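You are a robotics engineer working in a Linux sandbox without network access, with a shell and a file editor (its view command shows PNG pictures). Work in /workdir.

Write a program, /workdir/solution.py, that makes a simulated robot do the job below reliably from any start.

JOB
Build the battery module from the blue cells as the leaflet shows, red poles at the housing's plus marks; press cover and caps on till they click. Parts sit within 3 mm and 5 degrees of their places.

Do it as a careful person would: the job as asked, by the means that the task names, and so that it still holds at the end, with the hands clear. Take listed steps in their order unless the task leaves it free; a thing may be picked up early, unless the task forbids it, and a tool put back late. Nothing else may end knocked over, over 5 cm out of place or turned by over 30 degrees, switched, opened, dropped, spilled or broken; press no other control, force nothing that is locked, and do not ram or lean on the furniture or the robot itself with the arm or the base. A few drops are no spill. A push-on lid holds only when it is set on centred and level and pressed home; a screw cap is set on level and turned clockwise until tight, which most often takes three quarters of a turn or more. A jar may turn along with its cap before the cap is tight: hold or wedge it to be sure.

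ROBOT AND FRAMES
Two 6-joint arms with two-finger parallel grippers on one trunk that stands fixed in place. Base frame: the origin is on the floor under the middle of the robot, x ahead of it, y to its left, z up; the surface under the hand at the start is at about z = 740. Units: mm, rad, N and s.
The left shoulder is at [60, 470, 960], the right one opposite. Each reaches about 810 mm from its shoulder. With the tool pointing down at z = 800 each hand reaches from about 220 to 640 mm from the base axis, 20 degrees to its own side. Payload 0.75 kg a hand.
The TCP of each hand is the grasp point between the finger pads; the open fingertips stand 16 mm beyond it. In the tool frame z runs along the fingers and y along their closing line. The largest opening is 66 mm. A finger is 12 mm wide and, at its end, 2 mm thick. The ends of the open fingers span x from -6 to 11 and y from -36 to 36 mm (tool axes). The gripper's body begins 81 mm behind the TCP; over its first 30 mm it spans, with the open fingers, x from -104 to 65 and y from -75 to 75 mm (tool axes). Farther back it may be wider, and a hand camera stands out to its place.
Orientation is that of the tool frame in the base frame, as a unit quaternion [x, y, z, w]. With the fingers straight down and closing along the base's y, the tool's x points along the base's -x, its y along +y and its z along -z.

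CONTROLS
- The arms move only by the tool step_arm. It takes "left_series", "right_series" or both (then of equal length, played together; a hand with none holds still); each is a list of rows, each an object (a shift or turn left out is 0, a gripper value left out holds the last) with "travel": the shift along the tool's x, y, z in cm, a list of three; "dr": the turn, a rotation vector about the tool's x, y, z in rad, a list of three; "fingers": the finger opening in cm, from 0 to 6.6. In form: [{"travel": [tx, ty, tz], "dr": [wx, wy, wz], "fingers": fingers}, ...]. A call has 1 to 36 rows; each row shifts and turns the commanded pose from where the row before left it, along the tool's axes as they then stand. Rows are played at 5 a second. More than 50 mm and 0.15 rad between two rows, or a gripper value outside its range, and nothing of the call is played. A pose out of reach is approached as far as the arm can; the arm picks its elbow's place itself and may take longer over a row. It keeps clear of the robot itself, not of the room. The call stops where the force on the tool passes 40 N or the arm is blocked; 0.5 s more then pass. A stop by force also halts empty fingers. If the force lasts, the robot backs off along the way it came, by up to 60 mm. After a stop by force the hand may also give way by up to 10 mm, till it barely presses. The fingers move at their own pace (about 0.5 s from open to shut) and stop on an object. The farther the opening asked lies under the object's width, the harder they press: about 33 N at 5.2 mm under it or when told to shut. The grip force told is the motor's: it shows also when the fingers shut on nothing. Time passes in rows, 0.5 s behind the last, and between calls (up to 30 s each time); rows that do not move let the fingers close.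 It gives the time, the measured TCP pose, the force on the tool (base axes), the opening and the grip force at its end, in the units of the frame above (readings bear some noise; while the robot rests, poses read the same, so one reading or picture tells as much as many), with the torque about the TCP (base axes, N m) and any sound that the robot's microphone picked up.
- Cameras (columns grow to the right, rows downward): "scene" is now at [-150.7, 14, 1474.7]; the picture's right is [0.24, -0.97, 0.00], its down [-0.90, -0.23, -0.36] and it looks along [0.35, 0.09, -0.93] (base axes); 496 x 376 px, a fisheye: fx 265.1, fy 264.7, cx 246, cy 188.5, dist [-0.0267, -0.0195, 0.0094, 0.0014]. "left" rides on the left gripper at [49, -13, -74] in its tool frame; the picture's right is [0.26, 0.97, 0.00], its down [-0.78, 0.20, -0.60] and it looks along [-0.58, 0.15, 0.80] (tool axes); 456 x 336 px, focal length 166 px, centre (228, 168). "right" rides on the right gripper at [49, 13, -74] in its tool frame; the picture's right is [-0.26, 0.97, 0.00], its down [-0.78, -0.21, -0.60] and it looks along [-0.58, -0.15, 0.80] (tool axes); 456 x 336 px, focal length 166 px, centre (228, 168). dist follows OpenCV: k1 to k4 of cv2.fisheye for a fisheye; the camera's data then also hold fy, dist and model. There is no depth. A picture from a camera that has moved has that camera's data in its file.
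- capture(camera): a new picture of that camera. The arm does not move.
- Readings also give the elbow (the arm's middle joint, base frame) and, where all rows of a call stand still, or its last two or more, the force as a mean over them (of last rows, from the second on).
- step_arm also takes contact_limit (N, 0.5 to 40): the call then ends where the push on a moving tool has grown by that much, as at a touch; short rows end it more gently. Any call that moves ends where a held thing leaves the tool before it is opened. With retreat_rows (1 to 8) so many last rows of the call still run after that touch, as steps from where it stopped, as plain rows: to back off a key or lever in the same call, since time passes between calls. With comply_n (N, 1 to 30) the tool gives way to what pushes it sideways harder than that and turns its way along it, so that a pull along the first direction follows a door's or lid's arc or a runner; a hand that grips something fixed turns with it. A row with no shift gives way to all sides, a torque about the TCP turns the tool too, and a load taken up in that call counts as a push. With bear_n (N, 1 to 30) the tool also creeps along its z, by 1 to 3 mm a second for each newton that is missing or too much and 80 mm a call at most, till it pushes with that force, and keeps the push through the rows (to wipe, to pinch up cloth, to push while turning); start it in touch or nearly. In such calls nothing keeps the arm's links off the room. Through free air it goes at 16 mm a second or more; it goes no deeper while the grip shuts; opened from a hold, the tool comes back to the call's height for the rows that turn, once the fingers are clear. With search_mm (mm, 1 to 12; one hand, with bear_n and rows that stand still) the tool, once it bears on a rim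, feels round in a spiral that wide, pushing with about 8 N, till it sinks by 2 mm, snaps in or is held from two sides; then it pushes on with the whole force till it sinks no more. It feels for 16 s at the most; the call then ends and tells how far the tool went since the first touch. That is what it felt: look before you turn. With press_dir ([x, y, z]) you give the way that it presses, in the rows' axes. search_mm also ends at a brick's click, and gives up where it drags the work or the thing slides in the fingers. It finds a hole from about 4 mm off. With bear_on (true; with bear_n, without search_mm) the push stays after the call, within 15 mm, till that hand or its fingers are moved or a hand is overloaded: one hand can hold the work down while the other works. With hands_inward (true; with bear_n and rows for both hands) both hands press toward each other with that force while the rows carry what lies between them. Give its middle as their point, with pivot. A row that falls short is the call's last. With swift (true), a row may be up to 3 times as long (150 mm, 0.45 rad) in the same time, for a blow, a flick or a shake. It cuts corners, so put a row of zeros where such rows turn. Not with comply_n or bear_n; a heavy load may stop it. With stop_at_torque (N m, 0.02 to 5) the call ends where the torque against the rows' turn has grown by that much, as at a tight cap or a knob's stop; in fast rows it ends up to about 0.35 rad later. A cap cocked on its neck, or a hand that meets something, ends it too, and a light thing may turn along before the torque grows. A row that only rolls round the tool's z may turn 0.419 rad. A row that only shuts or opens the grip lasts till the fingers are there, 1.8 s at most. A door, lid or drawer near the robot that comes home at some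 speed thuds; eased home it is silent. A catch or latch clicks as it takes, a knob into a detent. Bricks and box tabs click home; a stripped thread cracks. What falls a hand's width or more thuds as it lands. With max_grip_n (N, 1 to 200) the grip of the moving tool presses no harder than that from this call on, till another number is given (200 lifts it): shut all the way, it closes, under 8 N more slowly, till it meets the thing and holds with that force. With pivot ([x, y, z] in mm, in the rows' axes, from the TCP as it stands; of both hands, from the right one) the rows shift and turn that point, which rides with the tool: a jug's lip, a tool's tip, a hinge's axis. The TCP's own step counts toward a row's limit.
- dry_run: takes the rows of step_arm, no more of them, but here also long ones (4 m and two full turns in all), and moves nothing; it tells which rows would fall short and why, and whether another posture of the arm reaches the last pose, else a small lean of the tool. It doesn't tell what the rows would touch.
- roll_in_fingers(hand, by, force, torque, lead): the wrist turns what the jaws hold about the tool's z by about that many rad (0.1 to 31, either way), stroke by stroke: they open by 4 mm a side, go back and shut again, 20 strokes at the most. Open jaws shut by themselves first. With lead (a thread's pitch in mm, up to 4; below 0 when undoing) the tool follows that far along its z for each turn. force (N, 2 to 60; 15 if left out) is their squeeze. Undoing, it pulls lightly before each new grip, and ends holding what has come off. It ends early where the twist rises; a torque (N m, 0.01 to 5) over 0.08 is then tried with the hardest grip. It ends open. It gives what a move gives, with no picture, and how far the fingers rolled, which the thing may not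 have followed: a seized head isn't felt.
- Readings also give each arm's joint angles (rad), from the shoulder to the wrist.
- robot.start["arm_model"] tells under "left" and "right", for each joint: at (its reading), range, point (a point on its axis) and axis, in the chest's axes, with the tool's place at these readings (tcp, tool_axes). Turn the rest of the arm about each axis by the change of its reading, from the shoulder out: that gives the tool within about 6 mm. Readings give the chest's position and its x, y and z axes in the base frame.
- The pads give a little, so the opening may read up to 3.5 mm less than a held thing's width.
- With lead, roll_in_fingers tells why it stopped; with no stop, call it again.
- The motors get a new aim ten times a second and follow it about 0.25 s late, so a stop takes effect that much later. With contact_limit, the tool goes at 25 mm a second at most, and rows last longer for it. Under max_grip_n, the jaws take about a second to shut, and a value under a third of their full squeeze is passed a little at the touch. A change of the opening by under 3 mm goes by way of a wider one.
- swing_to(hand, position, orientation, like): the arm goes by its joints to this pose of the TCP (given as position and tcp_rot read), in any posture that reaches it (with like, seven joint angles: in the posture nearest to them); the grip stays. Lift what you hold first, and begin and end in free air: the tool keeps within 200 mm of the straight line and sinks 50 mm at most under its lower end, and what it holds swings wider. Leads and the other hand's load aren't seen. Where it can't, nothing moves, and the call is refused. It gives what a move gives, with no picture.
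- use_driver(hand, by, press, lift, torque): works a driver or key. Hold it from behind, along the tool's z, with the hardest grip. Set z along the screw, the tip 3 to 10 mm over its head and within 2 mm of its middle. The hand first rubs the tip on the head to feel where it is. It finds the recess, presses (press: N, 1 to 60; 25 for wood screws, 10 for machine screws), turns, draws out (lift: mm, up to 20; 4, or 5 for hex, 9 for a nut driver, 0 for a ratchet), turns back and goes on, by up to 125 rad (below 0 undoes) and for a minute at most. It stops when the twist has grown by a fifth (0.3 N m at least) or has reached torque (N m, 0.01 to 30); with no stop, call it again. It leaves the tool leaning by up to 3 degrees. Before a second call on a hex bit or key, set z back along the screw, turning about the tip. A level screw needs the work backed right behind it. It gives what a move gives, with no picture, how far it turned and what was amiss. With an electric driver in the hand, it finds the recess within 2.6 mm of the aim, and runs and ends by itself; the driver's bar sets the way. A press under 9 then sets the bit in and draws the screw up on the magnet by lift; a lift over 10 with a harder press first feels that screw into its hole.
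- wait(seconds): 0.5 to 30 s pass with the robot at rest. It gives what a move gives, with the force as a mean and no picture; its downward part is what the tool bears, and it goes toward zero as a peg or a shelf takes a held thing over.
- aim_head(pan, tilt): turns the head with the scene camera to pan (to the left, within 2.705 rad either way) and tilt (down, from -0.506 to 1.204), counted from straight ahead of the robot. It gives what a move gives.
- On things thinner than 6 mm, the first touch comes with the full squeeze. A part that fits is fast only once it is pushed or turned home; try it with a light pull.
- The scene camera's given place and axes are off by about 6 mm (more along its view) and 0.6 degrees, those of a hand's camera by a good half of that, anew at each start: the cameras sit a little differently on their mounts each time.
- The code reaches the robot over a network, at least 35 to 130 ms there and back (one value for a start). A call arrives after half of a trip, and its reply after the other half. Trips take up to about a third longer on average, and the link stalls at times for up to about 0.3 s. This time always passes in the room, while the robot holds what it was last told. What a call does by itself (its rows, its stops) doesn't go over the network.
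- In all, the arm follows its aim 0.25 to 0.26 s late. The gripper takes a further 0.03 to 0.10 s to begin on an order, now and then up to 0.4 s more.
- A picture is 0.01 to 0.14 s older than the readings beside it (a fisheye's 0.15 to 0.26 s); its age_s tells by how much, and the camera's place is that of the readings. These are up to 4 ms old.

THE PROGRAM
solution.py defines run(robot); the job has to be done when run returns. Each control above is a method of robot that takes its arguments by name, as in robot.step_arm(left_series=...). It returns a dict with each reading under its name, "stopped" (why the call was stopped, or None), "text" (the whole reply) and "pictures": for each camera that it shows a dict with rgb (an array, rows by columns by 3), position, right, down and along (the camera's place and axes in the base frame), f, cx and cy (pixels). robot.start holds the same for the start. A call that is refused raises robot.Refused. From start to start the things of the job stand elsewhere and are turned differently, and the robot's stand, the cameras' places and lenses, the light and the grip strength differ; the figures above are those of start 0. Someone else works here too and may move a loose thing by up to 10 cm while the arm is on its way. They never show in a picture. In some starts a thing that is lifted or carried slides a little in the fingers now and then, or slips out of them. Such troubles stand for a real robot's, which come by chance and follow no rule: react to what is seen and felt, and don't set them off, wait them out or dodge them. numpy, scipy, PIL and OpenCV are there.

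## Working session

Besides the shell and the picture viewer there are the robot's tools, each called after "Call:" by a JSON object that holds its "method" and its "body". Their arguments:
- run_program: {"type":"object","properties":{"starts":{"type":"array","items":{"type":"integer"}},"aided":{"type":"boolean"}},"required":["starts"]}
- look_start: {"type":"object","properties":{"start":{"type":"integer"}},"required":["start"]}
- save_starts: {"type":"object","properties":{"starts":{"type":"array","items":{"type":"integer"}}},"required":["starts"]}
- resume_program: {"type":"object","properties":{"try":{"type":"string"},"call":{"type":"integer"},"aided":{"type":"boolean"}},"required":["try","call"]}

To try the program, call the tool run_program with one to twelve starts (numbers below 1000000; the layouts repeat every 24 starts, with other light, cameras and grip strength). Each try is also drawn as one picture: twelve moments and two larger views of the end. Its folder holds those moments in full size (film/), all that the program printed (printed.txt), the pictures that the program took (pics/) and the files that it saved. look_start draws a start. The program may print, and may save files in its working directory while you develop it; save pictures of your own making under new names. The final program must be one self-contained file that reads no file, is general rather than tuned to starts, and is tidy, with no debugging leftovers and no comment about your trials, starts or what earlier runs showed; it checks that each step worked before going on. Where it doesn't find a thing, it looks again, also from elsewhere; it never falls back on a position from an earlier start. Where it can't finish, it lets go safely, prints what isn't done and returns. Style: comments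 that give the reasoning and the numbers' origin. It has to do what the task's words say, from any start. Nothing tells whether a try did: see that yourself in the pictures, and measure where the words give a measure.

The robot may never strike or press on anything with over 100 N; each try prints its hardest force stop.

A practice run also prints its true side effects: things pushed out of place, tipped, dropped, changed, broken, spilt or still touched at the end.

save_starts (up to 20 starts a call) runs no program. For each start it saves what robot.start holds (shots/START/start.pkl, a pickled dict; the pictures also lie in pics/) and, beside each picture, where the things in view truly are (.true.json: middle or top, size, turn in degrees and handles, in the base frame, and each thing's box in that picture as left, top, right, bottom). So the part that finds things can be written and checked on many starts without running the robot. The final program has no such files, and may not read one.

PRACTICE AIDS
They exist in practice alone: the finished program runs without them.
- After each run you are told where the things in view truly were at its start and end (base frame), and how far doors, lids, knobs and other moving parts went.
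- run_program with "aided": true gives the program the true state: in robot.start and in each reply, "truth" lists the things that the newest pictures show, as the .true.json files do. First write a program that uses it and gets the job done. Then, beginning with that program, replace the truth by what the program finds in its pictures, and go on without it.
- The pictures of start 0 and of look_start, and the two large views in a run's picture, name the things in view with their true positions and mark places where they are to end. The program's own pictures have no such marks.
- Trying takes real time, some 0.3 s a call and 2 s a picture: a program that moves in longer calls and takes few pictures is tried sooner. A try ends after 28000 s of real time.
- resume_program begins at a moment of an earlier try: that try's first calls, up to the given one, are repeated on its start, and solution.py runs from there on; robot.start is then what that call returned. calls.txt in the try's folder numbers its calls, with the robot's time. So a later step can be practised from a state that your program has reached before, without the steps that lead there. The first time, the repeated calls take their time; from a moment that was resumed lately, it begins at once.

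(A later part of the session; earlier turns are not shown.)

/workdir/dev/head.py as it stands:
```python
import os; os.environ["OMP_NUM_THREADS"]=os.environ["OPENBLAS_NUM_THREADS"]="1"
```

```bash
cd /workdir && sed -n 271,520p src/d_world.py
```

```text
        errors, poses = self.errors[camera], [thing.pose for thing in things]
        change, prior = np.zeros(len(self.covariance)), self.covariance
        moves = self.place_camera(picture)
        vague = moves @ prior[np.ix_(own, own)] @ moves.T
        if camera in SIDES and np.sqrt(np.trace(vague[3:, 3:])) > 0.8 * DEG:
            change[own] = prior[np.ix_(own, own)] @ moves.T @ np.linalg.solve(vague, self.aim_roughly(picture, vague))
        # Neighbouring edge points err alike, and the shapes are not exact: no single picture pins a thing down better
        # than to 0.15 mm and 0.15 degrees.
        floor = np.diag(spread(0.15, 0.15) ** -2)
        for turn_number, reach in enumerate((5, 4, 3, 2, 2)):
            self.errors[camera] = errors + change[own]
            for thing, pose in zip(things, poses):
                thing.pose = pose @ twist(change[thing.slots])
            moves = self.place_camera(picture)
            scene = self.scene(picture, things)
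            if turn_number in (0, 2):
                outlines = [picture.outline(scene, index) for index in range(len(things))]
            weight, pull, agreement = np.zeros_like(prior), np.zeros_like(change), {}
            for thing, (_, pose), outline in zip(things, scene, outlines):
                if len(outline[0]) < 8:
                    continue
                matrix, vector, agreement[thing] = picture.edge_equations(pose, outline, reach)
                if reach < 4 and agreement[thing] < 0.25:
                    continue
                soften = floor @ np.linalg.inv(floor + matrix)
                rows = np.zeros((6, len(prior)))
                rows[:, thing.slots] = np.eye(6)
                if not thing.hand:
                    rows[:, own] = -adjoint(inv(pose)) @ moves
                weight += rows.T @ soften @ matrix @ rows
                pull += rows.T @ soften @ vector
            posterior = np.linalg.solve(np.eye(len(prior)) + prior @ weight, prior)
            change = posterior @ (pull + weight @ change)
        self.covariance = (posterior + posterior.T) / 2
        self.errors[camera] = errors
        for thing, pose in zip(things, poses):
            thing.pose = pose
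        self.correct(change)
        self.place_camera(picture)
        return agreement

    # ---- finding things

    def find_mat(self, picture):
        """Outlines the mat in a scene picture."""
        places = grid(np.arange(100, 1000, 4), np.arange(-800, 800, 4), [TABLE])
        pixels = picture.project(apply(inv(picture.pose), places))
        bare = ((picture.fit(MAT, pixels) > 0.5) & picture.inside(pixels)).reshape(225, 400).astype(np.uint8)
        wide = cv2.morphologyEx(bare, cv2.MORPH_OPEN, np.ones((5, 5))).ravel() > 0
        if wide.sum() < 5000:
            raise Setback("the mat is not in view")
        outline = cv2.approxPolyDP(cv2.convexHull(places[wide, :2].astype(np.float32)), 8, True)[:, 0]
        self.mat = Shape([(np.array([(x, y, z) for x, y in outline for z in (TABLE - 5, TABLE - 0.3)]), MAT)])

    def on_mat(self, points, border=0):
        sides = self.mat.planes[0][np.abs(self.mat.planes[0][:, 2]) < 0.5]
        return (points[..., :2] @ sides[:, :2].T + sides[:, 3] < -border).all(-1)

    def best_pose(self, kind, backdrops, place, rests, support):
        """Tries a kind of thing near a place, lying in each given way. Returns the pose, its gain and its area."""
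        shape, count = kind.shape, 240
        jitter = np.r_[np.ones(2) * (3 + 0.2 * shape.radius), 0]
        found = []
        for rest in rests:
            seeds = kind.resting(rest, (*place[:2], support) + jitter * self.rng.normal(size=(count, 3)),
                                 np.linspace(0, 2 * np.pi, count))
            found.append(climb(shape, backdrops, seeds, np.r_[0.6 * jitter, 0, 0, 12 * DEG], self.rng,
                               10 if len(rests) == 1 else 6))
        return max(found, key=lambda result: result[1])

    def polish(self, kind, backdrops, pose, gain, area):
        """Lets a part tilt and rise as well, and tries the poses that look almost the same. Returns the best."""
        shape = kind.shape
        if not kind.lookalikes:
            free = climb(shape, backdrops, pose[None].repeat(4, 0), spread(3, 10), self.rng)
            return free[0] if free[1] > gain + 0.25 * area else pose
        pose = climb(shape, backdrops, pose[None].repeat(12, 0), spread(5, 9), self.rng)[0]
        poses = [climb(shape, backdrops, (pose @ change)[None].repeat(3, 0), spread(2, 3), self.rng, 5)[0]
                 for change in kind.lookalikes]
        return max(poses, key=lambda pose: sum(backdrop.exact_score(kind, pose)[0] for backdrop in backdrops))

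    def find(self, kind, backdrops, near=None, unusual=False):
        """Looks in the pictures for one more thing of a kind, and adds it to the world and the backdrops.

        Places are ranked by how much of the kind's paint all pictures show there; the best few are tried in full.
        """
        relief = self.relief()
        xs, ys = np.arange(180, 790, 4), np.arange(-660, 680, 4)
        if near is not None:
            xs, ys = (np.arange(c - near[1], c + near[1], 3) for c in near[0][:2])
        places = grid(xs, ys, [0])
        support = relief.height(places) if kind in SMALL else np.full(len(places), TABLE)
        size = min(kind.shape.radius / 4, 16) / (xs[1] - xs[0])
        votes = []
        for level in {CELL: (14, 50), HOUSING: (30,)}.get(kind, (np.clip(kind.shape.middle[2], 4, 12),)):
            places[:, 2] = support + level
            gains = weights = 0
            for backdrop in backdrops:
                gain, density = backdrop.gain(apply(backdrop.view, places).astype(np.float32), kind.paint)
                gains, weights = gains + np.maximum(gain, -0.3) * np.sqrt(density), weights + np.sqrt(density)
            vote = (gains / (weights + 0.3 + 0.03 * len(backdrops))).reshape(len(xs), len(ys))
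            # Paint that goes on beyond the size of the part belongs to something else.
            votes.append(cv2.GaussianBlur(vote, (0, 0), size) - cv2.GaussianBlur(vote, (0, 0), 4 * size).clip(0))
        possible = self.on_mat(places, -10)
        if kind in SMALL:       # the next work station's things begin about 600 mm from the housing
            possible &= np.abs(places[:, 1] - self.housing.middle[1]) < 560
        if kind in SMALL and near is None:      # the housing's marks and clamps would pass for small parts
            possible &= (np.abs(apply(inv(self.housing.pose), places)[:, :2]) > (135, 50)).any(1)
        votes = np.where(possible, np.max(votes, 0).ravel(), -1)
        best, reach = None, 0.7 * kind.shape.radius + 8
        for _ in range(5):
            place = places[votes.argmax()]
            if votes.max() < -0.12:
                break
            votes[np.linalg.norm(places - place, axis=1) < reach] = -1
            sights = np.array([backdrop.gain(apply(backdrop.view, place + 10 * Z[None]), kind.paint)[1][0]
                               for backdrop in backdrops])
            views = [backdrops[index] for index in np.argsort(-sights)[:6] if sights[index] > 0]
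            if not views:
                continue
            floor = relief.height(place + grid(*[(-4, 0, 4)] * 2, [0])).min() if kind in SMALL else TABLE
            found = self.best_pose(kind, views, place, kind.rests if unusual else kind.rests[:kind.usual], floor)
            pose = found[0] if kind in FIXTURES else self.polish(kind, views, *found)
            gain, area, forfeit = sum(backdrop.exact_score(kind, pose) for backdrop in views)
            quality = (gain - 2 * forfeit) / (area + 20 + 6 * len(backdrops))
            if best is None or quality > best[0]:
                best = quality, pose
            if quality > (0.5 if kind.count > 1 else 0.75):
                break
        if best is None or best[0] < 0.1:
            return None
        thing = self.add(kind, best[1])
        for backdrop in backdrops:
            backdrop.draw([(kind.shape, backdrop.view @ thing.pose)])
        return thing

    def presence(self, thing, pictures):
        """How well the pictures bear out that the thing is where it is believed to be, from -1 to 1."""
        shape, gain, area = thing.kind.shape, 0, 20
        for picture in pictures:
            pose = picture.pose @ self.seen_from(picture, thing)
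            backdrop = self.backdrop(picture, thing, (apply(pose, shape.middle[None])[0], shape.radius))
            gain, area = backdrop.exact_score(thing.kind, pose)[:2] + (gain, area)
        return gain / area

    def reacquire(self, thing, picture, steps):
        """Moves a thing to a pose nearby where its paints fit much better, and returns whether there is one."""
        kind, pose = thing.kind, picture.pose @ self.seen_from(picture, thing)
        backdrop = self.backdrop(picture, thing, (apply(pose, kind.shape.middle[None])[0], kind.shape.radius + 4 * steps[0]))
        found = climb(kind.shape, [backdrop], pose[None].repeat(8, 0), steps, self.rng, 8)[0]
        before, area, _ = backdrop.exact_score(kind, pose)
        guesses = [found @ change for change in kind.lookalikes] or [found]
        gains = [backdrop.exact_score(kind, guess)[0] for guess in guesses]
        if max(gains) < before + 0.15 * area + 20:
            return False
        thing.pose = thing.pose @ inv(pose) @ guesses[np.argmax(gains)]
        self.doubt(thing, spread(3, 5))
        return True

    def measure(self, part, picture):
        """Fits a part, and all else in view, to a close picture. Returns whether the part is there.

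        Edges pull a part in only from about 3 mm away, so poses that its paints suggest are tried as well. The best fit
        is judged mostly by the edges, since silver on the white carrier hardly shows by its paint.
        """
        for thing in self.things:
            if thing.kind in PARTS:     # any part may have been nudged a little
                self.doubt(thing, spread((0.1, 0.1, 0.02), (0.03, 0.03, 0.1)), afresh=False)
        self.doubt(part, spread(1, 1.5), afresh=False)
        start = self.saved()
        best = 0.5, start
        for steps in (None, spread(4, 7), spread(9, 20)):
            self.restore(start)
            self.place_camera(picture)
            if steps is None or self.reacquire(part, picture, steps):
                score = self.observe(picture).get(part, 0) + 0.5 * min(self.presence(part, [picture]), 1)
                if score > best[0]:
                    best = score + 0.05, self.saved()
            if steps is not None and best[0] > 0.9:
                break
        self.restore(best[1])
        self.place_camera(picture)
        return best[1] is not start

    def find_station(self, picture):
        """Finds mat and housing in a scene picture, then the fixtures that stand round the housing."""
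        self.find_mat(picture)
        backdrop = self.backdrop(picture)
        housing = self.find(HOUSING, [backdrop])
        if not housing:
            raise Setback("the housing is not in view")
        if housing.pose[0, 1] < 0:      # its marks are too small to tell from here; they face the worker's side
            housing.pose = housing.pose @ turn(Z, np.pi)
        for _ in range(3):
            housing.pose = climb(HOUSING.shape, [self.backdrop(picture, housing)], housing.pose[None].repeat(12, 0),
                                 spread((8, 8, 0), (0, 0, 5)), self.rng)[0]
        self.observe(picture)
        for kind, x, y, yaw in NEIGHBOURS:
            self.add(kind, housing.pose @ shift((x, y, -6)) @ turn(Z, yaw * DEG))
        doubt = spread((45, 45, 0), (0, 0, 10))
        seeds = housing.pose @ shift((20, 290, -6)) @ twist(doubt * self.rng.normal(size=(400, 6)))
        self.add(LEAFLET, climb(LEAFLET.shape, [self.backdrop(picture)], seeds, doubt / 2, self.rng)[0])
        self.observe(picture)

    def find_parts(self, pictures, kinds, **how):
        """Looks in the pictures for all parts of these kinds that are still missing."""
        for picture in pictures:
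            self.place_camera(picture)
        backdrops = [self.backdrop(picture) for picture in pictures]
        for kind in kinds:
            while self.missing(kind) and self.find(kind, backdrops, **how):
                pass

    def missing(self, kind):
        return len(self.all_of(kind)) < kind.count

    def weed_out(self, things, pictures):
        """Forgets those of the things that the pictures don't bear out."""
        for picture in pictures:
            self.place_camera(picture)
        for thing in things:
            if thing.kind in PARTS and self.presence(thing, pictures) < 0.4:
                self.things.remove(thing)

    def take_stock(self, pictures):
        """From a first round of pictures: the cameras' mounts, the arms' errors and the parts.

        The large parts sharpen the cameras' poses, which in turn brings out the small ones.
        """
        for side in SIDES:
            self.fit_mount([picture for picture in pictures if picture.camera == side])
        for kinds in ((CELL, CARRIER, COVER), PARTS, ()):
            for picture in pictures:
                self.observe(picture)
            self.weed_out(self.things.copy(), pictures)
            if not kinds:
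                break
            self.find_parts(pictures, kinds)
            # The same pictures are about to be used again; what they told before must not count twice.
            self.doubt_cameras(1 / 3)
            for thing in self.things:
                self.doubt_loose(thing)
```

```bash
cd /workdir && cat src/e_plans.py src/f_arms.py
```

```text
# ------------------------------------------------------------------------------------------------------------- planning

TIP = np.array([3.5, 0, 16.3])      # midway between the fingertips, in the tool's axes
HOVER = 45.0                        # a grasp is looked at from this far above, and a part is lifted as far
HOPELESS = 100.0                    # costs from here on mean that it can't be done
STOP_COST = 3.0                     # what putting a part down on the way is worth avoiding

BODY = np.vstack([grid(both(17), np.linspace(-75, 75, 7), (-78, -100)),          # the bar that the fingers slide on
                  grid((45, 63), both(24), (-79, -100)),                         # the two cameras
                  grid((-45, -72, -95, -118), both(22), (-92, -137)),
                  disc(0, 0, 36, (-135, -170, -200, -235), 6)])                 # the wrist


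def hand_points(*gaps):
    """Points on the outside of the hand with the fingers at these gaps; the fingers taper toward their tips."""
    back, across, outer, sign, gap = grid((0, 4, 8, 13, 19, 26, 34, 44, 56, 70), (-1, 0, 1), (0, 1), both(1), gaps).T
    thickness = np.where(outer, np.minimum(2.5 + 0.44 * back, 24), 0.1 * back)
    fingers = np.c_[TIP[0] + across * np.minimum(5.5 + 0.38 * back, 29), sign * (gap / 2 + thickness), TIP[2] - back]
    return np.vstack([fingers, BODY]).astype(np.float32)


@dataclass(eq=False)
class Grasps:
    """Grasps of one width. Rough ones hold a part well enough to move it on the mat, but not to build it in."""
    poses: np.ndarray           # of the tool, in the part's axes
    costs: np.ndarray
    width: float
    opening: float
    rough: bool = False

    def only(self, chosen):
        return replace(self, poses=self.poses[chosen], costs=self.costs[chosen])


def pinches(tips, yaws, leans, width, opening, cost=0.0, rolls=(0,), rough=False):
    """Grasps with the fingertips at given points of the part, the hand leaning about the closing line.

    A leaning or rolled hand dips one corner of its fingertips, so it is set higher by as much.
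    """
    index, yaw, lean, roll = grid(range(len(tips)), yaws, np.union1d(leans, np.negative(leans)), rolls).T
    tips = np.array(tips, float)[index.astype(int)]
    tips[:, 2] += 5 * np.abs(np.sin(lean * DEG)) + width / 2 * np.abs(np.sin(roll * DEG))
    poses = shift(tips) @ turn(Z, yaw * DEG) @ turn(X, roll * DEG) @ turn(Y, lean * DEG) @ DOWN @ shift(-TIP)
    return Grasps(poses, cost + (lean / 40) ** 2 + (tips[:, 0] / 50) ** 2 + (roll / 12) ** 2, width, opening, rough)


LEANS = (0, 12, 22, 30, 38, 45, 55, 65)
ROLLS = (-27, -20, -10, 0, 10, 20, 27)
STRAP_GRASPS = [pinches([(0, 0, 1.5)], (0, 180), LEANS, 12.8, 22),
                pinches([(0, 0, 3.5)], (90, 270), LEANS, 8.6, 15, 0.7),
                pinches([(0, 0, 3.5)], range(0, 360, 10), range(0, 70, 5), 14, 21, 3, ROLLS, True)]
CAP_GRASPS = [pinches([(0, 0, 6)], range(0, 360, 20), LEANS[::2], 15.5, 26),
              pinches([(0, 0, 7)], range(0, 360, 10), range(0, 70, 5), 15.5, 24, 3, ROLLS, True)]
SKEW = np.add.outer((0, 180), (-14, -7, 0, 7, 14)).ravel()
GRASPS = {CELL: [pinches([(0, 0, 71)], (0, 180), LEANS + (75,), 56, 66),
                 pinches([(-5, 0, 79), (5, 0, 79)], (0, 180), LEANS, 56, 66, 1.5),
                 pinches([(0, 0, 71)], (90, 270), LEANS, 25, 36, 0.5),
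                 pinches(grid([0], [0], (25, 45, 65)), SKEW, range(0, 180, 10), 57, 66, 3, (-14, -7, 0, 7, 14), True)],
          CARRIER: [pinches(grid((-60, -30, 0, 30, 60), [0], [0.8]), (0, 180), LEANS[:4], 58.4, 66),
                    pinches(grid(range(-90, 91, 15), [0], [0.8]), SKEW, LEANS[:6], 59, 66, 3, rough=True)],
          COVER: [pinches(grid((-50, -25, 0, 25, 50), [0], [4]), (0, 180), LEANS[:5], 58.2, 66),
                  pinches(grid(range(-60, 61, 15), [0], [4]), SKEW, LEANS[:6], 59, 66, 3, (-7, 0, 7), True)],
          COPPER_STRAP: STRAP_GRASPS, SILVER_STRAP: STRAP_GRASPS, RED_CAP: CAP_GRASPS, BLACK_CAP: CAP_GRASPS}


def effort(world, relief, side, grasps, poses, lift=HOVER):
    """The cost of holding a part by each grasp (rows) at each pose (columns), with room to rise from there."""
    tools = (poses @ grasps.poses[:, None]).reshape(-1, 4, 4)
    hard = np.maximum(strain(world.joints(side, tools)), strain(world.joints(side, shift(lift * Z) @ tools)))
    hard += 10 * ramp(np.abs(tools[:, 2, 1]), 0.4, 1)       # one finger much above the other can't pass the part
    points = hand_points(grasps.width, grasps.opening)
    wanted = 5 + 0.15 * (TIP[2] - points[:, 2])             # the hand's place is known best at the fingertips
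    worst, mean = np.ones((2, len(tools)))
    reached = np.flatnonzero(hard < 1.3)
    for batch in np.array_split(reached, len(reached) // 1000 + 1):
        room = relief.clearance(apply(tools[batch].astype(np.float32), points))
        tight = np.clip((wanted - room) / (wanted + 1), 0, 2)
        worst[batch], mean[batch] = tight.max(1), (tight ** 2).mean(1)
    beyond = np.maximum(hard, worst)
    costs = 2 * hard ** 2 + 8 * worst ** 6 + 10 * mean + HOPELESS * beyond * (beyond >= 1)
    return costs.reshape(len(grasps.poses), len(poses)) + grasps.costs[:, None] / 2


def free_places(world, relief, kind, count):
    """Random poses in which a part could be put down on the mat with 8 mm to spare all round."""
    rests = kind.rests[:3 if kind is CELL else 1]
    housing = world.housing.middle
    places = world.rng.uniform((200, housing[1] - 450, TABLE), (650, housing[1] + 450, TABLE), (count, 3))
    poses = np.concatenate([kind.resting(rest, part, world.rng.uniform(0, 2 * np.pi, len(part))) for rest, part
                            in zip(rests, np.split(places, [count // 2, count * 3 // 4][:len(rests) - 1]))])
    spots = apply(poses, kind.shape.spots[::6])
    return poses[(world.on_mat(spots, 12) & (relief.around(spots)[..., 3] == 0)).all(1)]


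@dataclass
class Leg:
    """One pick and one place; without a stop the part goes to its place in the module."""
    cost: float
    part: Thing
    side: str
    grasp: Grasps
    stop: np.ndarray = None


def plan(world, parts, goals, lift, later=None):
    """The first leg of the cheapest way to bring one of the parts to one of the goals, with stops on the mat.

    With later, the relief as it will be when the part's turn comes, the leg only takes it to a better place to wait.
    """
    holds = [(side, grasps) for side in SIDES for grasps in GRASPS[parts[0].kind]]

    def table(relief, poses, rise=HOVER):
        return np.vstack([effort(world, relief, side, grasps, poses, rise) for side, grasps in holds])

    picks = []
    for part in parts:
        relief = world.relief(part)
        spots = apply(part.pose, part.kind.shape.spots)
        picks.append(table(relief, part.pose[None])[:, 0] + 30 * np.mean(relief.height(spots) > spots[:, 2].max() + 1))
    # Of the many rough grasps only the few that suit the pick best are followed up.
    picks, first, kept = np.array(picks), 0, []
    for index, (side, grasps) in enumerate(holds):
        best = np.argsort(picks[:, first:first + len(grasps.poses)].min(0))[:8 if grasps.rough else None]
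        holds[index], kept, first = (side, grasps.only(best)), kept + list(first + best), first + len(grasps.poses)
    picks, rows = picks[:, kept], [(side, grasps.only([k])) for side, grasps in holds for k in range(len(grasps.poses))]
    relief = world.relief() if len(parts) > 1 else relief
    home = table(relief, goals, lift).min(1) + [HOPELESS * grasp.rough for _, grasp in rows]
    onward, via = home + (10 * HOPELESS if later else 0), [None] * len(rows)
    for count, enough in ((1500, STOP_COST + 4), (6000, HOPELESS)):
        if (picks + onward).min() < enough:
            break
        stops = free_places(world, later or relief, parts[0].kind, count)
        at_stop = table(later or relief, stops)
        for _ in range(3):
            through = at_stop + (at_stop + np.minimum(home, onward)[:, None]).min(0) + STOP_COST
            for row in np.flatnonzero(through.min(1, initial=np.inf) < onward):
                onward[row], via[row] = through[row].min(), stops[through[row].argmin()]
    costs = picks + onward
    index, row = np.unravel_index(costs.argmin(), costs.shape)
    return Leg(costs.min(), parts[index], *rows[row], via[row])


def route(world, side, start, end, points):
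    """Joint angles from one posture to another. Both ends are raised until the points on the tool pass freely."""
    relief = world.relief()

    def raised(joints):
        """The tool straight above, leaning outward as far as the arm's reach demands."""
        tool = world.tool(side, joints)
        axis = unit(np.cross(tool[:3, 3] - SHOULDER[side], Z))
        postures = [joints]
        for height in (40, 80, 130, 190):
            options = world.joints(side, shift(tool[:3, 3] + height * Z) @ turn(axis, np.arange(0, 50, 4) * DEG)
                                   @ frame(tool[:3, :3]))
            usable = (strain(options) < 0.9) & (np.abs(options - postures[-1]).max(1) < 1.2)
            if usable.any():
                postures.append(options[usable.argmax()])
        return postures

    def through(postures):
        return np.vstack([postures[0]] + [np.linspace(a, b, int(np.abs(b - a).max() / 0.04) + 2)[1:]
                                          for a, b in zip(postures, postures[1:])])

    def cost(path):
        room = relief.clearance(apply(world.tool(side, path).astype(np.float32), points)).min(1)
        return 0.02 * len(path) + (ramp(room, 30, 0) ** 2).sum() + 20 * (room < 0).sum()

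    up, down = raised(start), raised(end)
    return min((through(up[:a + 1] + down[b::-1]) for a in range(len(up)) for b in range(len(down))), key=cost)


# ----------------------------------------------------------------------------------------------------------------- arms
# A joint comes to rest off its command: by SAG for each N m of weight, and short by its friction. Both were fitted to
# readings, with these masses (link, place, kg), and are added to the rows in advance.

MASSES = ((1, 0.7 * UPPER_ARM, 0.79), (2, 105 * Z, 0.32), (3, -45 * Z, 0.41), (4, 40 * Z, 0.115), (5, (-10, 0, 95), 0.65))
SAG = np.array([0, 2.8, 2.6, 15, 9.5, 0]) / 1000
FRICTION = np.array([4.7, 4.4, 5.3, 1, 1, 4.6]) / 1000
LOAD_FRICTION = np.array([0, 1.1, 0.45, 2.5, 1.5, 0]) / 1000
SCATTER = spread(0.8, 0.13)         # every call's aim is off by about this, anew each time
UNSURE = spread(10, 1.5)            # how well the command is known after the robot has changed it by itself
BRISK, GENTLE, CREEP = 30.0, 14.0, 4.0      # mm a row; 300 mm count as 1 rad


def torques(joints, load):
    frames, total = chain(joints), np.zeros(joints.shape)
    for last, place, mass in MASSES + ((5, HAND * Z, load),):
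        centre = apply(frames[last], np.array([place], float))[..., 0, :]
        for joint in range(last + 1):
            moment = np.cross(centre - frames[joint][..., :3, 3], -9.81e-3 * mass * Z)
            total[..., joint] += (frames[joint][..., :3, :3] @ AXES[joint] * moment).sum(-1)
    return total


def eased(length):
    """Stations along a way of so many full rows, with a soft start and a softer end."""
    for count in range(1, 99):
        speeds = np.minimum(1, np.minimum(np.arange(1, count + 1) / 2.5, np.arange(count, 0, -1) / 4))
        if speeds.sum() >= length:
            return np.cumsum(speeds) * length / speeds.sum()


def row_lengths(joints):
    """The tool's steps from each posture to the next, and their sizes in mm."""
    tools = chain(joints)[-1]
    steps = untwist(inv(tools[:-1]) @ tools[1:])
    return steps, np.maximum(np.linalg.norm(steps[:, :3], axis=1), 300 * np.linalg.norm(steps[:, 3:], axis=1))


class Arm:
    """Moves one arm in true poses: the world's estimate of its errors and its sag and friction are allowed for.

    Rows only add to the robot's command, which can't be read. So the command (aim, as joint angles) and the strength of
    the friction are estimated by a small Kalman filter from where free moves end.
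    """

    def __init__(self, robot, world, side):
        self.robot, self.world, self.side = robot, world, side
        self.reply, self.palette = robot.start, Palette()
        self.held, self.sounds = None, ""
        self.friction, self.covariance = 1.0, np.diag([0] * 6 + [0.15 ** 2])
        self.aim, self.ways = self.command(self.joints, 0), np.zeros(6)
        self.doubt_aim(spread(2, 0.4))

    @property
    def joints(self):
        return read_joints(self.reply, self.side)

    @property
    def tool(self):
        return self.world.tool(self.side, self.joints)

    @property
    def gap(self):
        return self.reply[self.side + "_finger_gap"]

    # ---- the command

    def yielding(self, joints, push=0):
        """The sag and the friction of each joint, in rad, while the tool pushes down with so many N."""
        weight = torques(joints, (self.held.kind.mass if self.held else 0) - push / 9.81)
        return SAG * weight, FRICTION + LOAD_FRICTION * np.abs(weight)

    def command(self, joints, ways, push=0):
        """What to command for the joints to arrive at these angles, each coming from the given way (-1 to 1)."""
        sag, friction = self.yielding(joints, push)
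        return joints - sag + ways * self.friction * friction

    def doubt_aim(self, doubt):
        carry = adjoint(chain(self.aim)[-1]) * doubt
        self.covariance[:6, :6] += carry @ carry.T

    def learn(self, miss, moved):
        """One update of the filter after a free move. Returns whether the miss can be put down to the command."""
        to_joints = np.linalg.inv(jacobian(self.aim))
        rows = np.c_[to_joints @ adjoint(inv(chain(self.aim)[-1])), -self.ways * self.yielding(self.joints)[1]]
        # A joint that hardly moved may stick anywhere within its friction, and so tells nothing.
        noise = np.where((np.abs(self.ways) > 0.99) & (np.abs(moved) > 0.01), 0.0015, 0.02)
        total = rows @ self.covariance @ rows.T + (to_joints * SCATTER ** 2) @ to_joints.T + np.diag(noise ** 2)
        if miss @ np.linalg.solve(total, miss) > 60:
            self.doubt_aim(UNSURE)
            return False
        gain = self.covariance @ rows.T @ np.linalg.inv(total)
        change = gain @ miss
        self.aim, self.friction = self.aim + rows[:, :6] @ change[:6], self.friction + change[6]
        self.covariance = self.covariance - gain @ rows @ self.covariance
        self.doubt_aim(spread(0.08, 0.01))
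        return True

    def call(self, rows, **options):
        try:
            self.reply = self.robot.step_arm(**{self.side + "_series": rows}, **options)
        except self.robot.Refused as refusal:
            raise Setback(f"a move was refused: {refusal}") from refusal
        self.sounds += str(self.reply.get("heard", ""))
        if self.reply["stopped"] or options:
            self.aim = self.command(self.joints, 0, options.get("bear_n", 0))
            self.doubt_aim(UNSURE)
        return self.reply["stopped"]

    def send(self, aims, opening=None):
        """Plays a series of commands, split up where a row would be too long. Returns why it was stopped, if it was."""
        aims = np.vstack([self.aim, aims])
        while (long := np.flatnonzero(row_lengths(aims)[1] > 42)).size:
            aims = np.insert(aims, long + 1, (aims[long] + aims[long + 1]) / 2, 0)
        steps = row_lengths(aims)[0]
        for first in range(0, len(steps), 35):
            rows = [{"travel": (step[:3] / 10).tolist(), "dr": step[3:].tolist()} for step in steps[first:first + 35]]
            if opening is not None:
                rows[0]["fingers"] = opening / 10
            if stopped := self.call(rows + [{}]):
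                return stopped
            self.aim = aims[first + len(rows)]
        return None

    def play(self, path, pace, opening=None):
        """Follows joint angles. Returns why it was stopped, if it was."""
        path = np.vstack([self.joints, path])
        marks = np.r_[0, np.cumsum(row_lengths(path)[1] / pace + 1e-9)]
        calls = int(marks[-1] / 30) + 1
        for number in range(calls):
            stations = number * marks[-1] / calls + eased(marks[-1] / calls)
            targets = np.array([np.interp(stations, marks, angles) for angles in path.T]).T
            # A joint that has less than 1.5 mrad to go is left in the middle of its friction, where it stays put.
            ways = [np.zeros(6)]
            for change in np.diff(targets, axis=0, prepend=self.joints[None]):
                ways.append(np.clip(ways[-1] + change / 0.0015, -1, 1))
            self.ways = ways[-1]
            if stopped := self.send(self.command(targets, np.array(ways[1:])), opening):
                return stopped
        return None

    # ---- moves

    def line(self, *poses):
        """Joint angles that take the tool straight from each pose to the next."""
        shares = np.arange(1, 13) / 12
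        return np.vstack([self.world.joints(self.side, start @ twist(np.outer(shares, untwist(inv(start) @ end))))
                          for start, end in zip((self.tool,) + poses, poses)])

    def off(self, pose, points):
        """How far points that ride on the tool are from where this pose of it would have them."""
        return apply(self.tool, points) - apply(pose, points)

    def move(self, path, pace=GENTLE, opening=None):
        """A move through free air."""
        def missed():
            return np.abs(self.off(self.world.tool(self.side, path[-1]), TIP[None])).max()

        start = self.joints
        stopped = self.play(path, pace, opening)
        if not stopped and self.learn(self.joints - path[-1], self.joints - start) and missed() > 6:
            stopped = self.play(path[-1:], GENTLE)
        if stopped or missed() > 9:
            raise Setback(stopped or f"something is in the way of the {self.side} hand")

    def travel(self, pose, opening=None):
        points = hand_points(self.gap, self.gap if opening is None else opening)
        if self.held:
            points = np.vstack([points, apply(self.held.pose, self.held.kind.shape.spots[::4])])
        path = route(self.world, self.side, self.joints, self.world.joints(self.side, pose), points)
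        self.move(path[1:], BRISK, opening)

    def rise(self, height):
        self.move(self.line(shift(height * Z) @ self.tool))

    def lower(self, pose, height, pace):
        """Comes straight down onto a pose from that height, having made up for any sideways error above it.

        The arm gives by about 1 mm for each N, so a touch on the way is gentle.
        """
        if stopped := self.play(self.line(shift(height * Z) @ pose, pose), pace):
            raise Setback(stopped)

    def press(self, force):
        """Pushes straight down and eases off again, by commanding the sag that such a force would cause."""
        pushes = force * np.r_[np.linspace(0.1, 1, 8), 1, 1, np.linspace(0.8, 0, 5)]
        if stopped := self.send([self.command(self.joints, self.ways * (push > 0), push) for push in pushes]):
            raise Setback(stopped)

    def feel_for_hole(self):
        self.call([{}], bear_n=8, search_mm=4, press_dir=(-self.tool[2, :3]).tolist())

    def grip(self, opening):
        self.call([{"fingers": opening / 10}, {}])

    def capture(self):
        data = self.robot.capture(camera=self.side)["pictures"][self.side]
        picture = Picture(self.side, data, self.palette, self.reply)
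        self.world.place_camera(picture)
        return picture
```

```bash
cd /workdir && cat dev/tail.py dev/tr.sh dev/snap.py build.sh
```

```text
# ---- dev only
import time, pickle, os, re
np.set_printoptions(precision=1, suppress=True, linewidth=200)
_log = open('trace.txt', 'w', buffering=1); _print = print; _n = [0]; _job = [None]; _truth = [[]]; _calls = [0]; _H = [None]
_NAME = {'blue cell': CELL, 'module housing': HOUSING, 'busbar carrier': CARRIER, 'copper strap': COPPER_STRAP, 'silver strap': SILVER_STRAP, 'busbar cover': COVER, 'red pole cap': RED_CAP, 'black pole cap': BLACK_CAP}
def print(*a):
    _print(*a, file=_log)
    if not str(a[0]).startswith('Setback'): _print(*a)
def _t(*a): _print(*a, file=_log)
def note(*a):
    def f(x):
        if isinstance(x, Leg): return f"{x.part.kind.name} {x.part.middle.round()} up{x.part.pose[2,2]:.2f} {x.side} cost {x.cost:.1f} stop {None if x.stop is None else x.stop[:2,3].round()} rough {x.grasp.rough} w{x.grasp.width} lean {np.degrees(np.arccos(-(x.part.pose@x.grasp.poses[0])[2,2])):.0f}"
        return f'{x:.2f}' if isinstance(x, float) else x
    _t('' if a[0].isupper() else '  ', *map(f, a))
def _wrap(cls, name, after):
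    f = getattr(cls, name)
    def g(self, *a, **k):
        r = f(self, *a, **k); after(self, r, *a, **k); return r
    setattr(cls, name, g)
class _Robot:
    def __init__(s, r): s.r = r; s.start = r.start; s.Refused = r.Refused
    def __getattr__(s, name):
        def g(**k):
            r = getattr(s.r, name)(**k); _calls[0] += 1
            if name == 'capture':
                _truth[0] = r.get('truth', []); s.data = r['pictures'][k['camera']]
                for t in _truth[0]:
                    if t['name'] == 'module housing': _H[0] = t
            return r
        return g
def _call(s, r, rows, **o):
    o = {k: v for k, v in o.items() if k != 'press_dir'}
    extra = [k + ':' + str(v) for k, v in s.reply.items() if k not in _keys and k not in ('truth', 'stopped', 'text', 'pictures') and 'allow a turn' not in k and 'mean force' not in k]
    _t(f"    {'CALL' if r or extra or o else 'call'}#{_calls[0]} t{s.reply['time_s']:.0f} {s.side[0]} n{len(rows)} {o or ''} gap{s.gap:.1f} F{np.round(s.reply[s.side+'_ft_force']).astype(int)} {r or ''} {extra or ''}")
_text = [0]
_wrap(Arm, 'call', _call)
def _play(s, r, path, pace, *a, **k):
    e = s.tool[:3, 3] - s.world.tool(s.side, path[-1])[:3, 3]
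    _t(f"      miss {e.round(1)} q {((s.joints-path[-1])*1e3).round(1)} way {s.ways.round(1)} fr [{s.friction:.2f}] at {s.joints.round(3).tolist()} aim {s.aim.round(4).tolist()}")
_wrap(Arm, 'play', _play)
_wrap(Arm, 'learn', lambda s, r, *a: r or _t('   UNEXPLAINED miss', (a[0]*1e3).round()))
def _overlay(w, p, k=2):
    im = cv2.resize(p.rgb, None, fx=k, fy=k, interpolation=cv2.INTER_CUBIC); sc = w.scene(p)
    for i in range(len(w.things)):
        for u in p.project(apply(sc[i][1], p.outline(sc, i)[0])): cv2.circle(im, tuple(np.round(((u+.5)*k-.5)*4).astype(int)), 3, (255, 255, 0), -1, cv2.LINE_AA, 2)
    return im
def _state(w):
    return dict(things=[(t.kind.name, t.pose, t.slots, t.hand, t.built_in) for t in w.things], errors=dict(w.errors), mounts=dict(w.mounts), seen_at=dict(w.seen_at), cov=w.covariance.copy(), mat=w.mat.solids[0])
_obs = World.observe
def _observe(s, p, *a, **k):
    r = _obs(s, p, *a, **k); s.last = p, r; s.seen = getattr(s, 'seen', []) + [r]; return r
World.observe = _observe
def _true(w, part, tool=None):
    c = [t for t in _truth[0] if _NAME.get(t['name']) is part.kind]
    if not c or not _H[0]: return ''
    pose = part.pose if tool is None else tool @ part.pose
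    m = apply(inv(w.housing.pose) @ pose, part.kind.shape.middle[None])[0]
    H = shift((*_H[0]['centre'][:2], 746)) @ turn(Z, _H[0]['yaw'] * DEG)
    q = apply(inv(H), np.array([t['centre'] for t in c], float)); i = np.linalg.norm(q - m, axis=1).argmin()
    return f"true {q[i].round(1)} yaw {(c[i]['yaw']-_H[0]['yaw']+90)%180-90:.0f} tilt {c[i]['tilt']} err {(m-q[i]).round(1)}"
_lk = Job.look
def _look(s, arm, part, *a, **k):
    w = s.world; st = _state(w); before = part.pose; pal = (arm.palette.mat, arm.palette.level); _n[0] += 1
    w.seen = []; r = _lk(s, arm, part, *a, **k); p, ag = w.last
    d = untwist(inv(before) @ part.pose); data = dict(s.robot.data); data['rgb'] = cv2.imencode('.png', data['rgb'])[1]
    pickle.dump(dict(st, part=w.things.index(part), side=arm.side, data=data, palette=pal, truth=_truth[0], H=_H[0], reply={k: v for k, v in arm.reply.items() if k not in ('truth', 'pictures', 'text')}), open(f'snap{_n[0]:03d}.pkl', 'wb'))
    _t(f"    look#{_n[0]} {part.kind.name} held={bool(part.hand)} ok={r} pres {w.presence(part,[p]):.2f} agree {'/'.join('%.2f' % a.get(part,-1) for a in w.seen)} d {d[:3].round(1)} {(d[3:]/DEG).round(1)} {_true(w, part, arm.tool if part.hand else None)}")
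    cv2.imwrite(f'look{_n[0]:03d}.jpg', _overlay(w, p)[..., ::-1], [cv2.IMWRITE_JPEG_QUALITY, 85])
    return r
Job.look = _look
def _survey(s, r):
    pickle.dump(_state(s.world), open('survey.pkl', 'wb'))
    _t('SURVEY', [(k.name[:6], len(s.world.all_of(k))) for k in PARTS if len(s.world.all_of(k)) != k.count], s.world.things[0].middle.round(), 'cpu %.0f' % time.process_time())
_wrap(Job, 'survey', _survey)
def _search(s, r, kind, spot=None):
    _t('SEARCHED', kind.name, spot, '->', [(t.middle.round().tolist(), round(t.pose[2, 2], 2)) for t in s.world.all_of(kind) if not t.built_in], 'missing' * s.world.missing(kind), _true(s.world, s.world.things[-1]))
_wrap(Job, 'search', _search)
_run = run
def run(robot):
    global _keys
    _keys = set(robot.start)
    try: _run(_Robot(robot))
    except Exception:
        import traceback; _t(traceback.format_exc()); _print('CRASH', traceback.format_exc()[-150:])
    finally: _t('END cpu %.0f calls %d' % (time.process_time(), _calls[0]))
#!/bin/bash
# tr.sh dir [pattern] : trace without calls
grep -v -E "^      miss|^    call" /workdir/runs/$1/trace.txt | cut -c1-${2:-200}
import pickle,glob
from sol import *
np.set_printoptions(precision=1,suppress=True,linewidth=190)
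KIND={k.name:k for k in FIXTURES+PARTS}
NAME = {'blue cell': CELL, 'module housing': HOUSING, 'busbar carrier': CARRIER, 'copper strap': COPPER_STRAP, 'silver strap': SILVER_STRAP, 'busbar cover': COVER, 'red pole cap': RED_CAP, 'black pole cap': BLACK_CAP}
def world_of(s):
    w=World();w.things=[Thing(KIND[n],p,sl,h,b) for n,p,sl,h,b in s['things']];w.errors={k:v.copy() for k,v in s['errors'].items()};w.mounts=dict(s['mounts']);w.seen_at=dict(s['seen_at']);w.covariance=s['cov'].copy();w.mat=Shape([(s['mat'],MAT)]);return w
def load(f):
    s=pickle.load(open(f,'rb'));w=world_of(s);d=dict(s['data']);d['rgb']=cv2.imdecode(d['rgb'],1)
    pal=Palette();pal.mat,pal.level=s['palette'];p=Picture(s['side'],d,pal,s['reply']);w.place_camera(p)
    return s,w,p,w.things[s['part']]
def error(s,w,p,part):
    c=[t for t in s['truth'] if NAME.get(t['name']) is part.kind]
    if not c: return np.full(3,np.nan),np.full(3,np.nan)
    pose=w.tool(p.camera,p.joints)@part.pose if part.hand else part.pose
    m=apply(inv(w.housing.pose)@pose,part.kind.shape.middle[None])[0]
    H=shift((*s['H']['centre'][:2],746))@turn(Z,s['H']['yaw']*DEG)
    q=apply(inv(H),np.array([t['centre'] for t in c],float));i=np.linalg.norm(q-m,axis=1).argmin()
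    return q[i],m-q[i]
def overlay(w,p,k=2,fingers=True):
    im=cv2.resize(p.rgb,None,fx=k,fy=k,interpolation=cv2.INTER_CUBIC);sc=w.scene(p)
    for i in list(range(len(w.things)))+([len(sc)-2,len(sc)-1] if fingers else []):
        for u in p.project(apply(sc[i][1],p.outline(sc,i)[0])): cv2.circle(im,tuple(np.round(((u+.5)*k-.5)*4).astype(int)),3,(255,255,0) if i<len(w.things) else (255,0,0),-1,cv2.LINE_AA,2)
    return im
#!/bin/bash
# build.sh [tail]: concatenates src/*.py (and a dev-only tail) into solution.py
cd /workdir; cat src/*.py > dev/sol.py
if [ -n "$1" ]; then cat dev/head.py src/*.py "$@" > solution.py; else cat src/*.py > solution.py; fi
python3 -m pyflakes solution.py 2>/dev/null | grep -v "unable to detect" | head; python3 -c "import ast;ast.parse(open('solution.py').read())"
```

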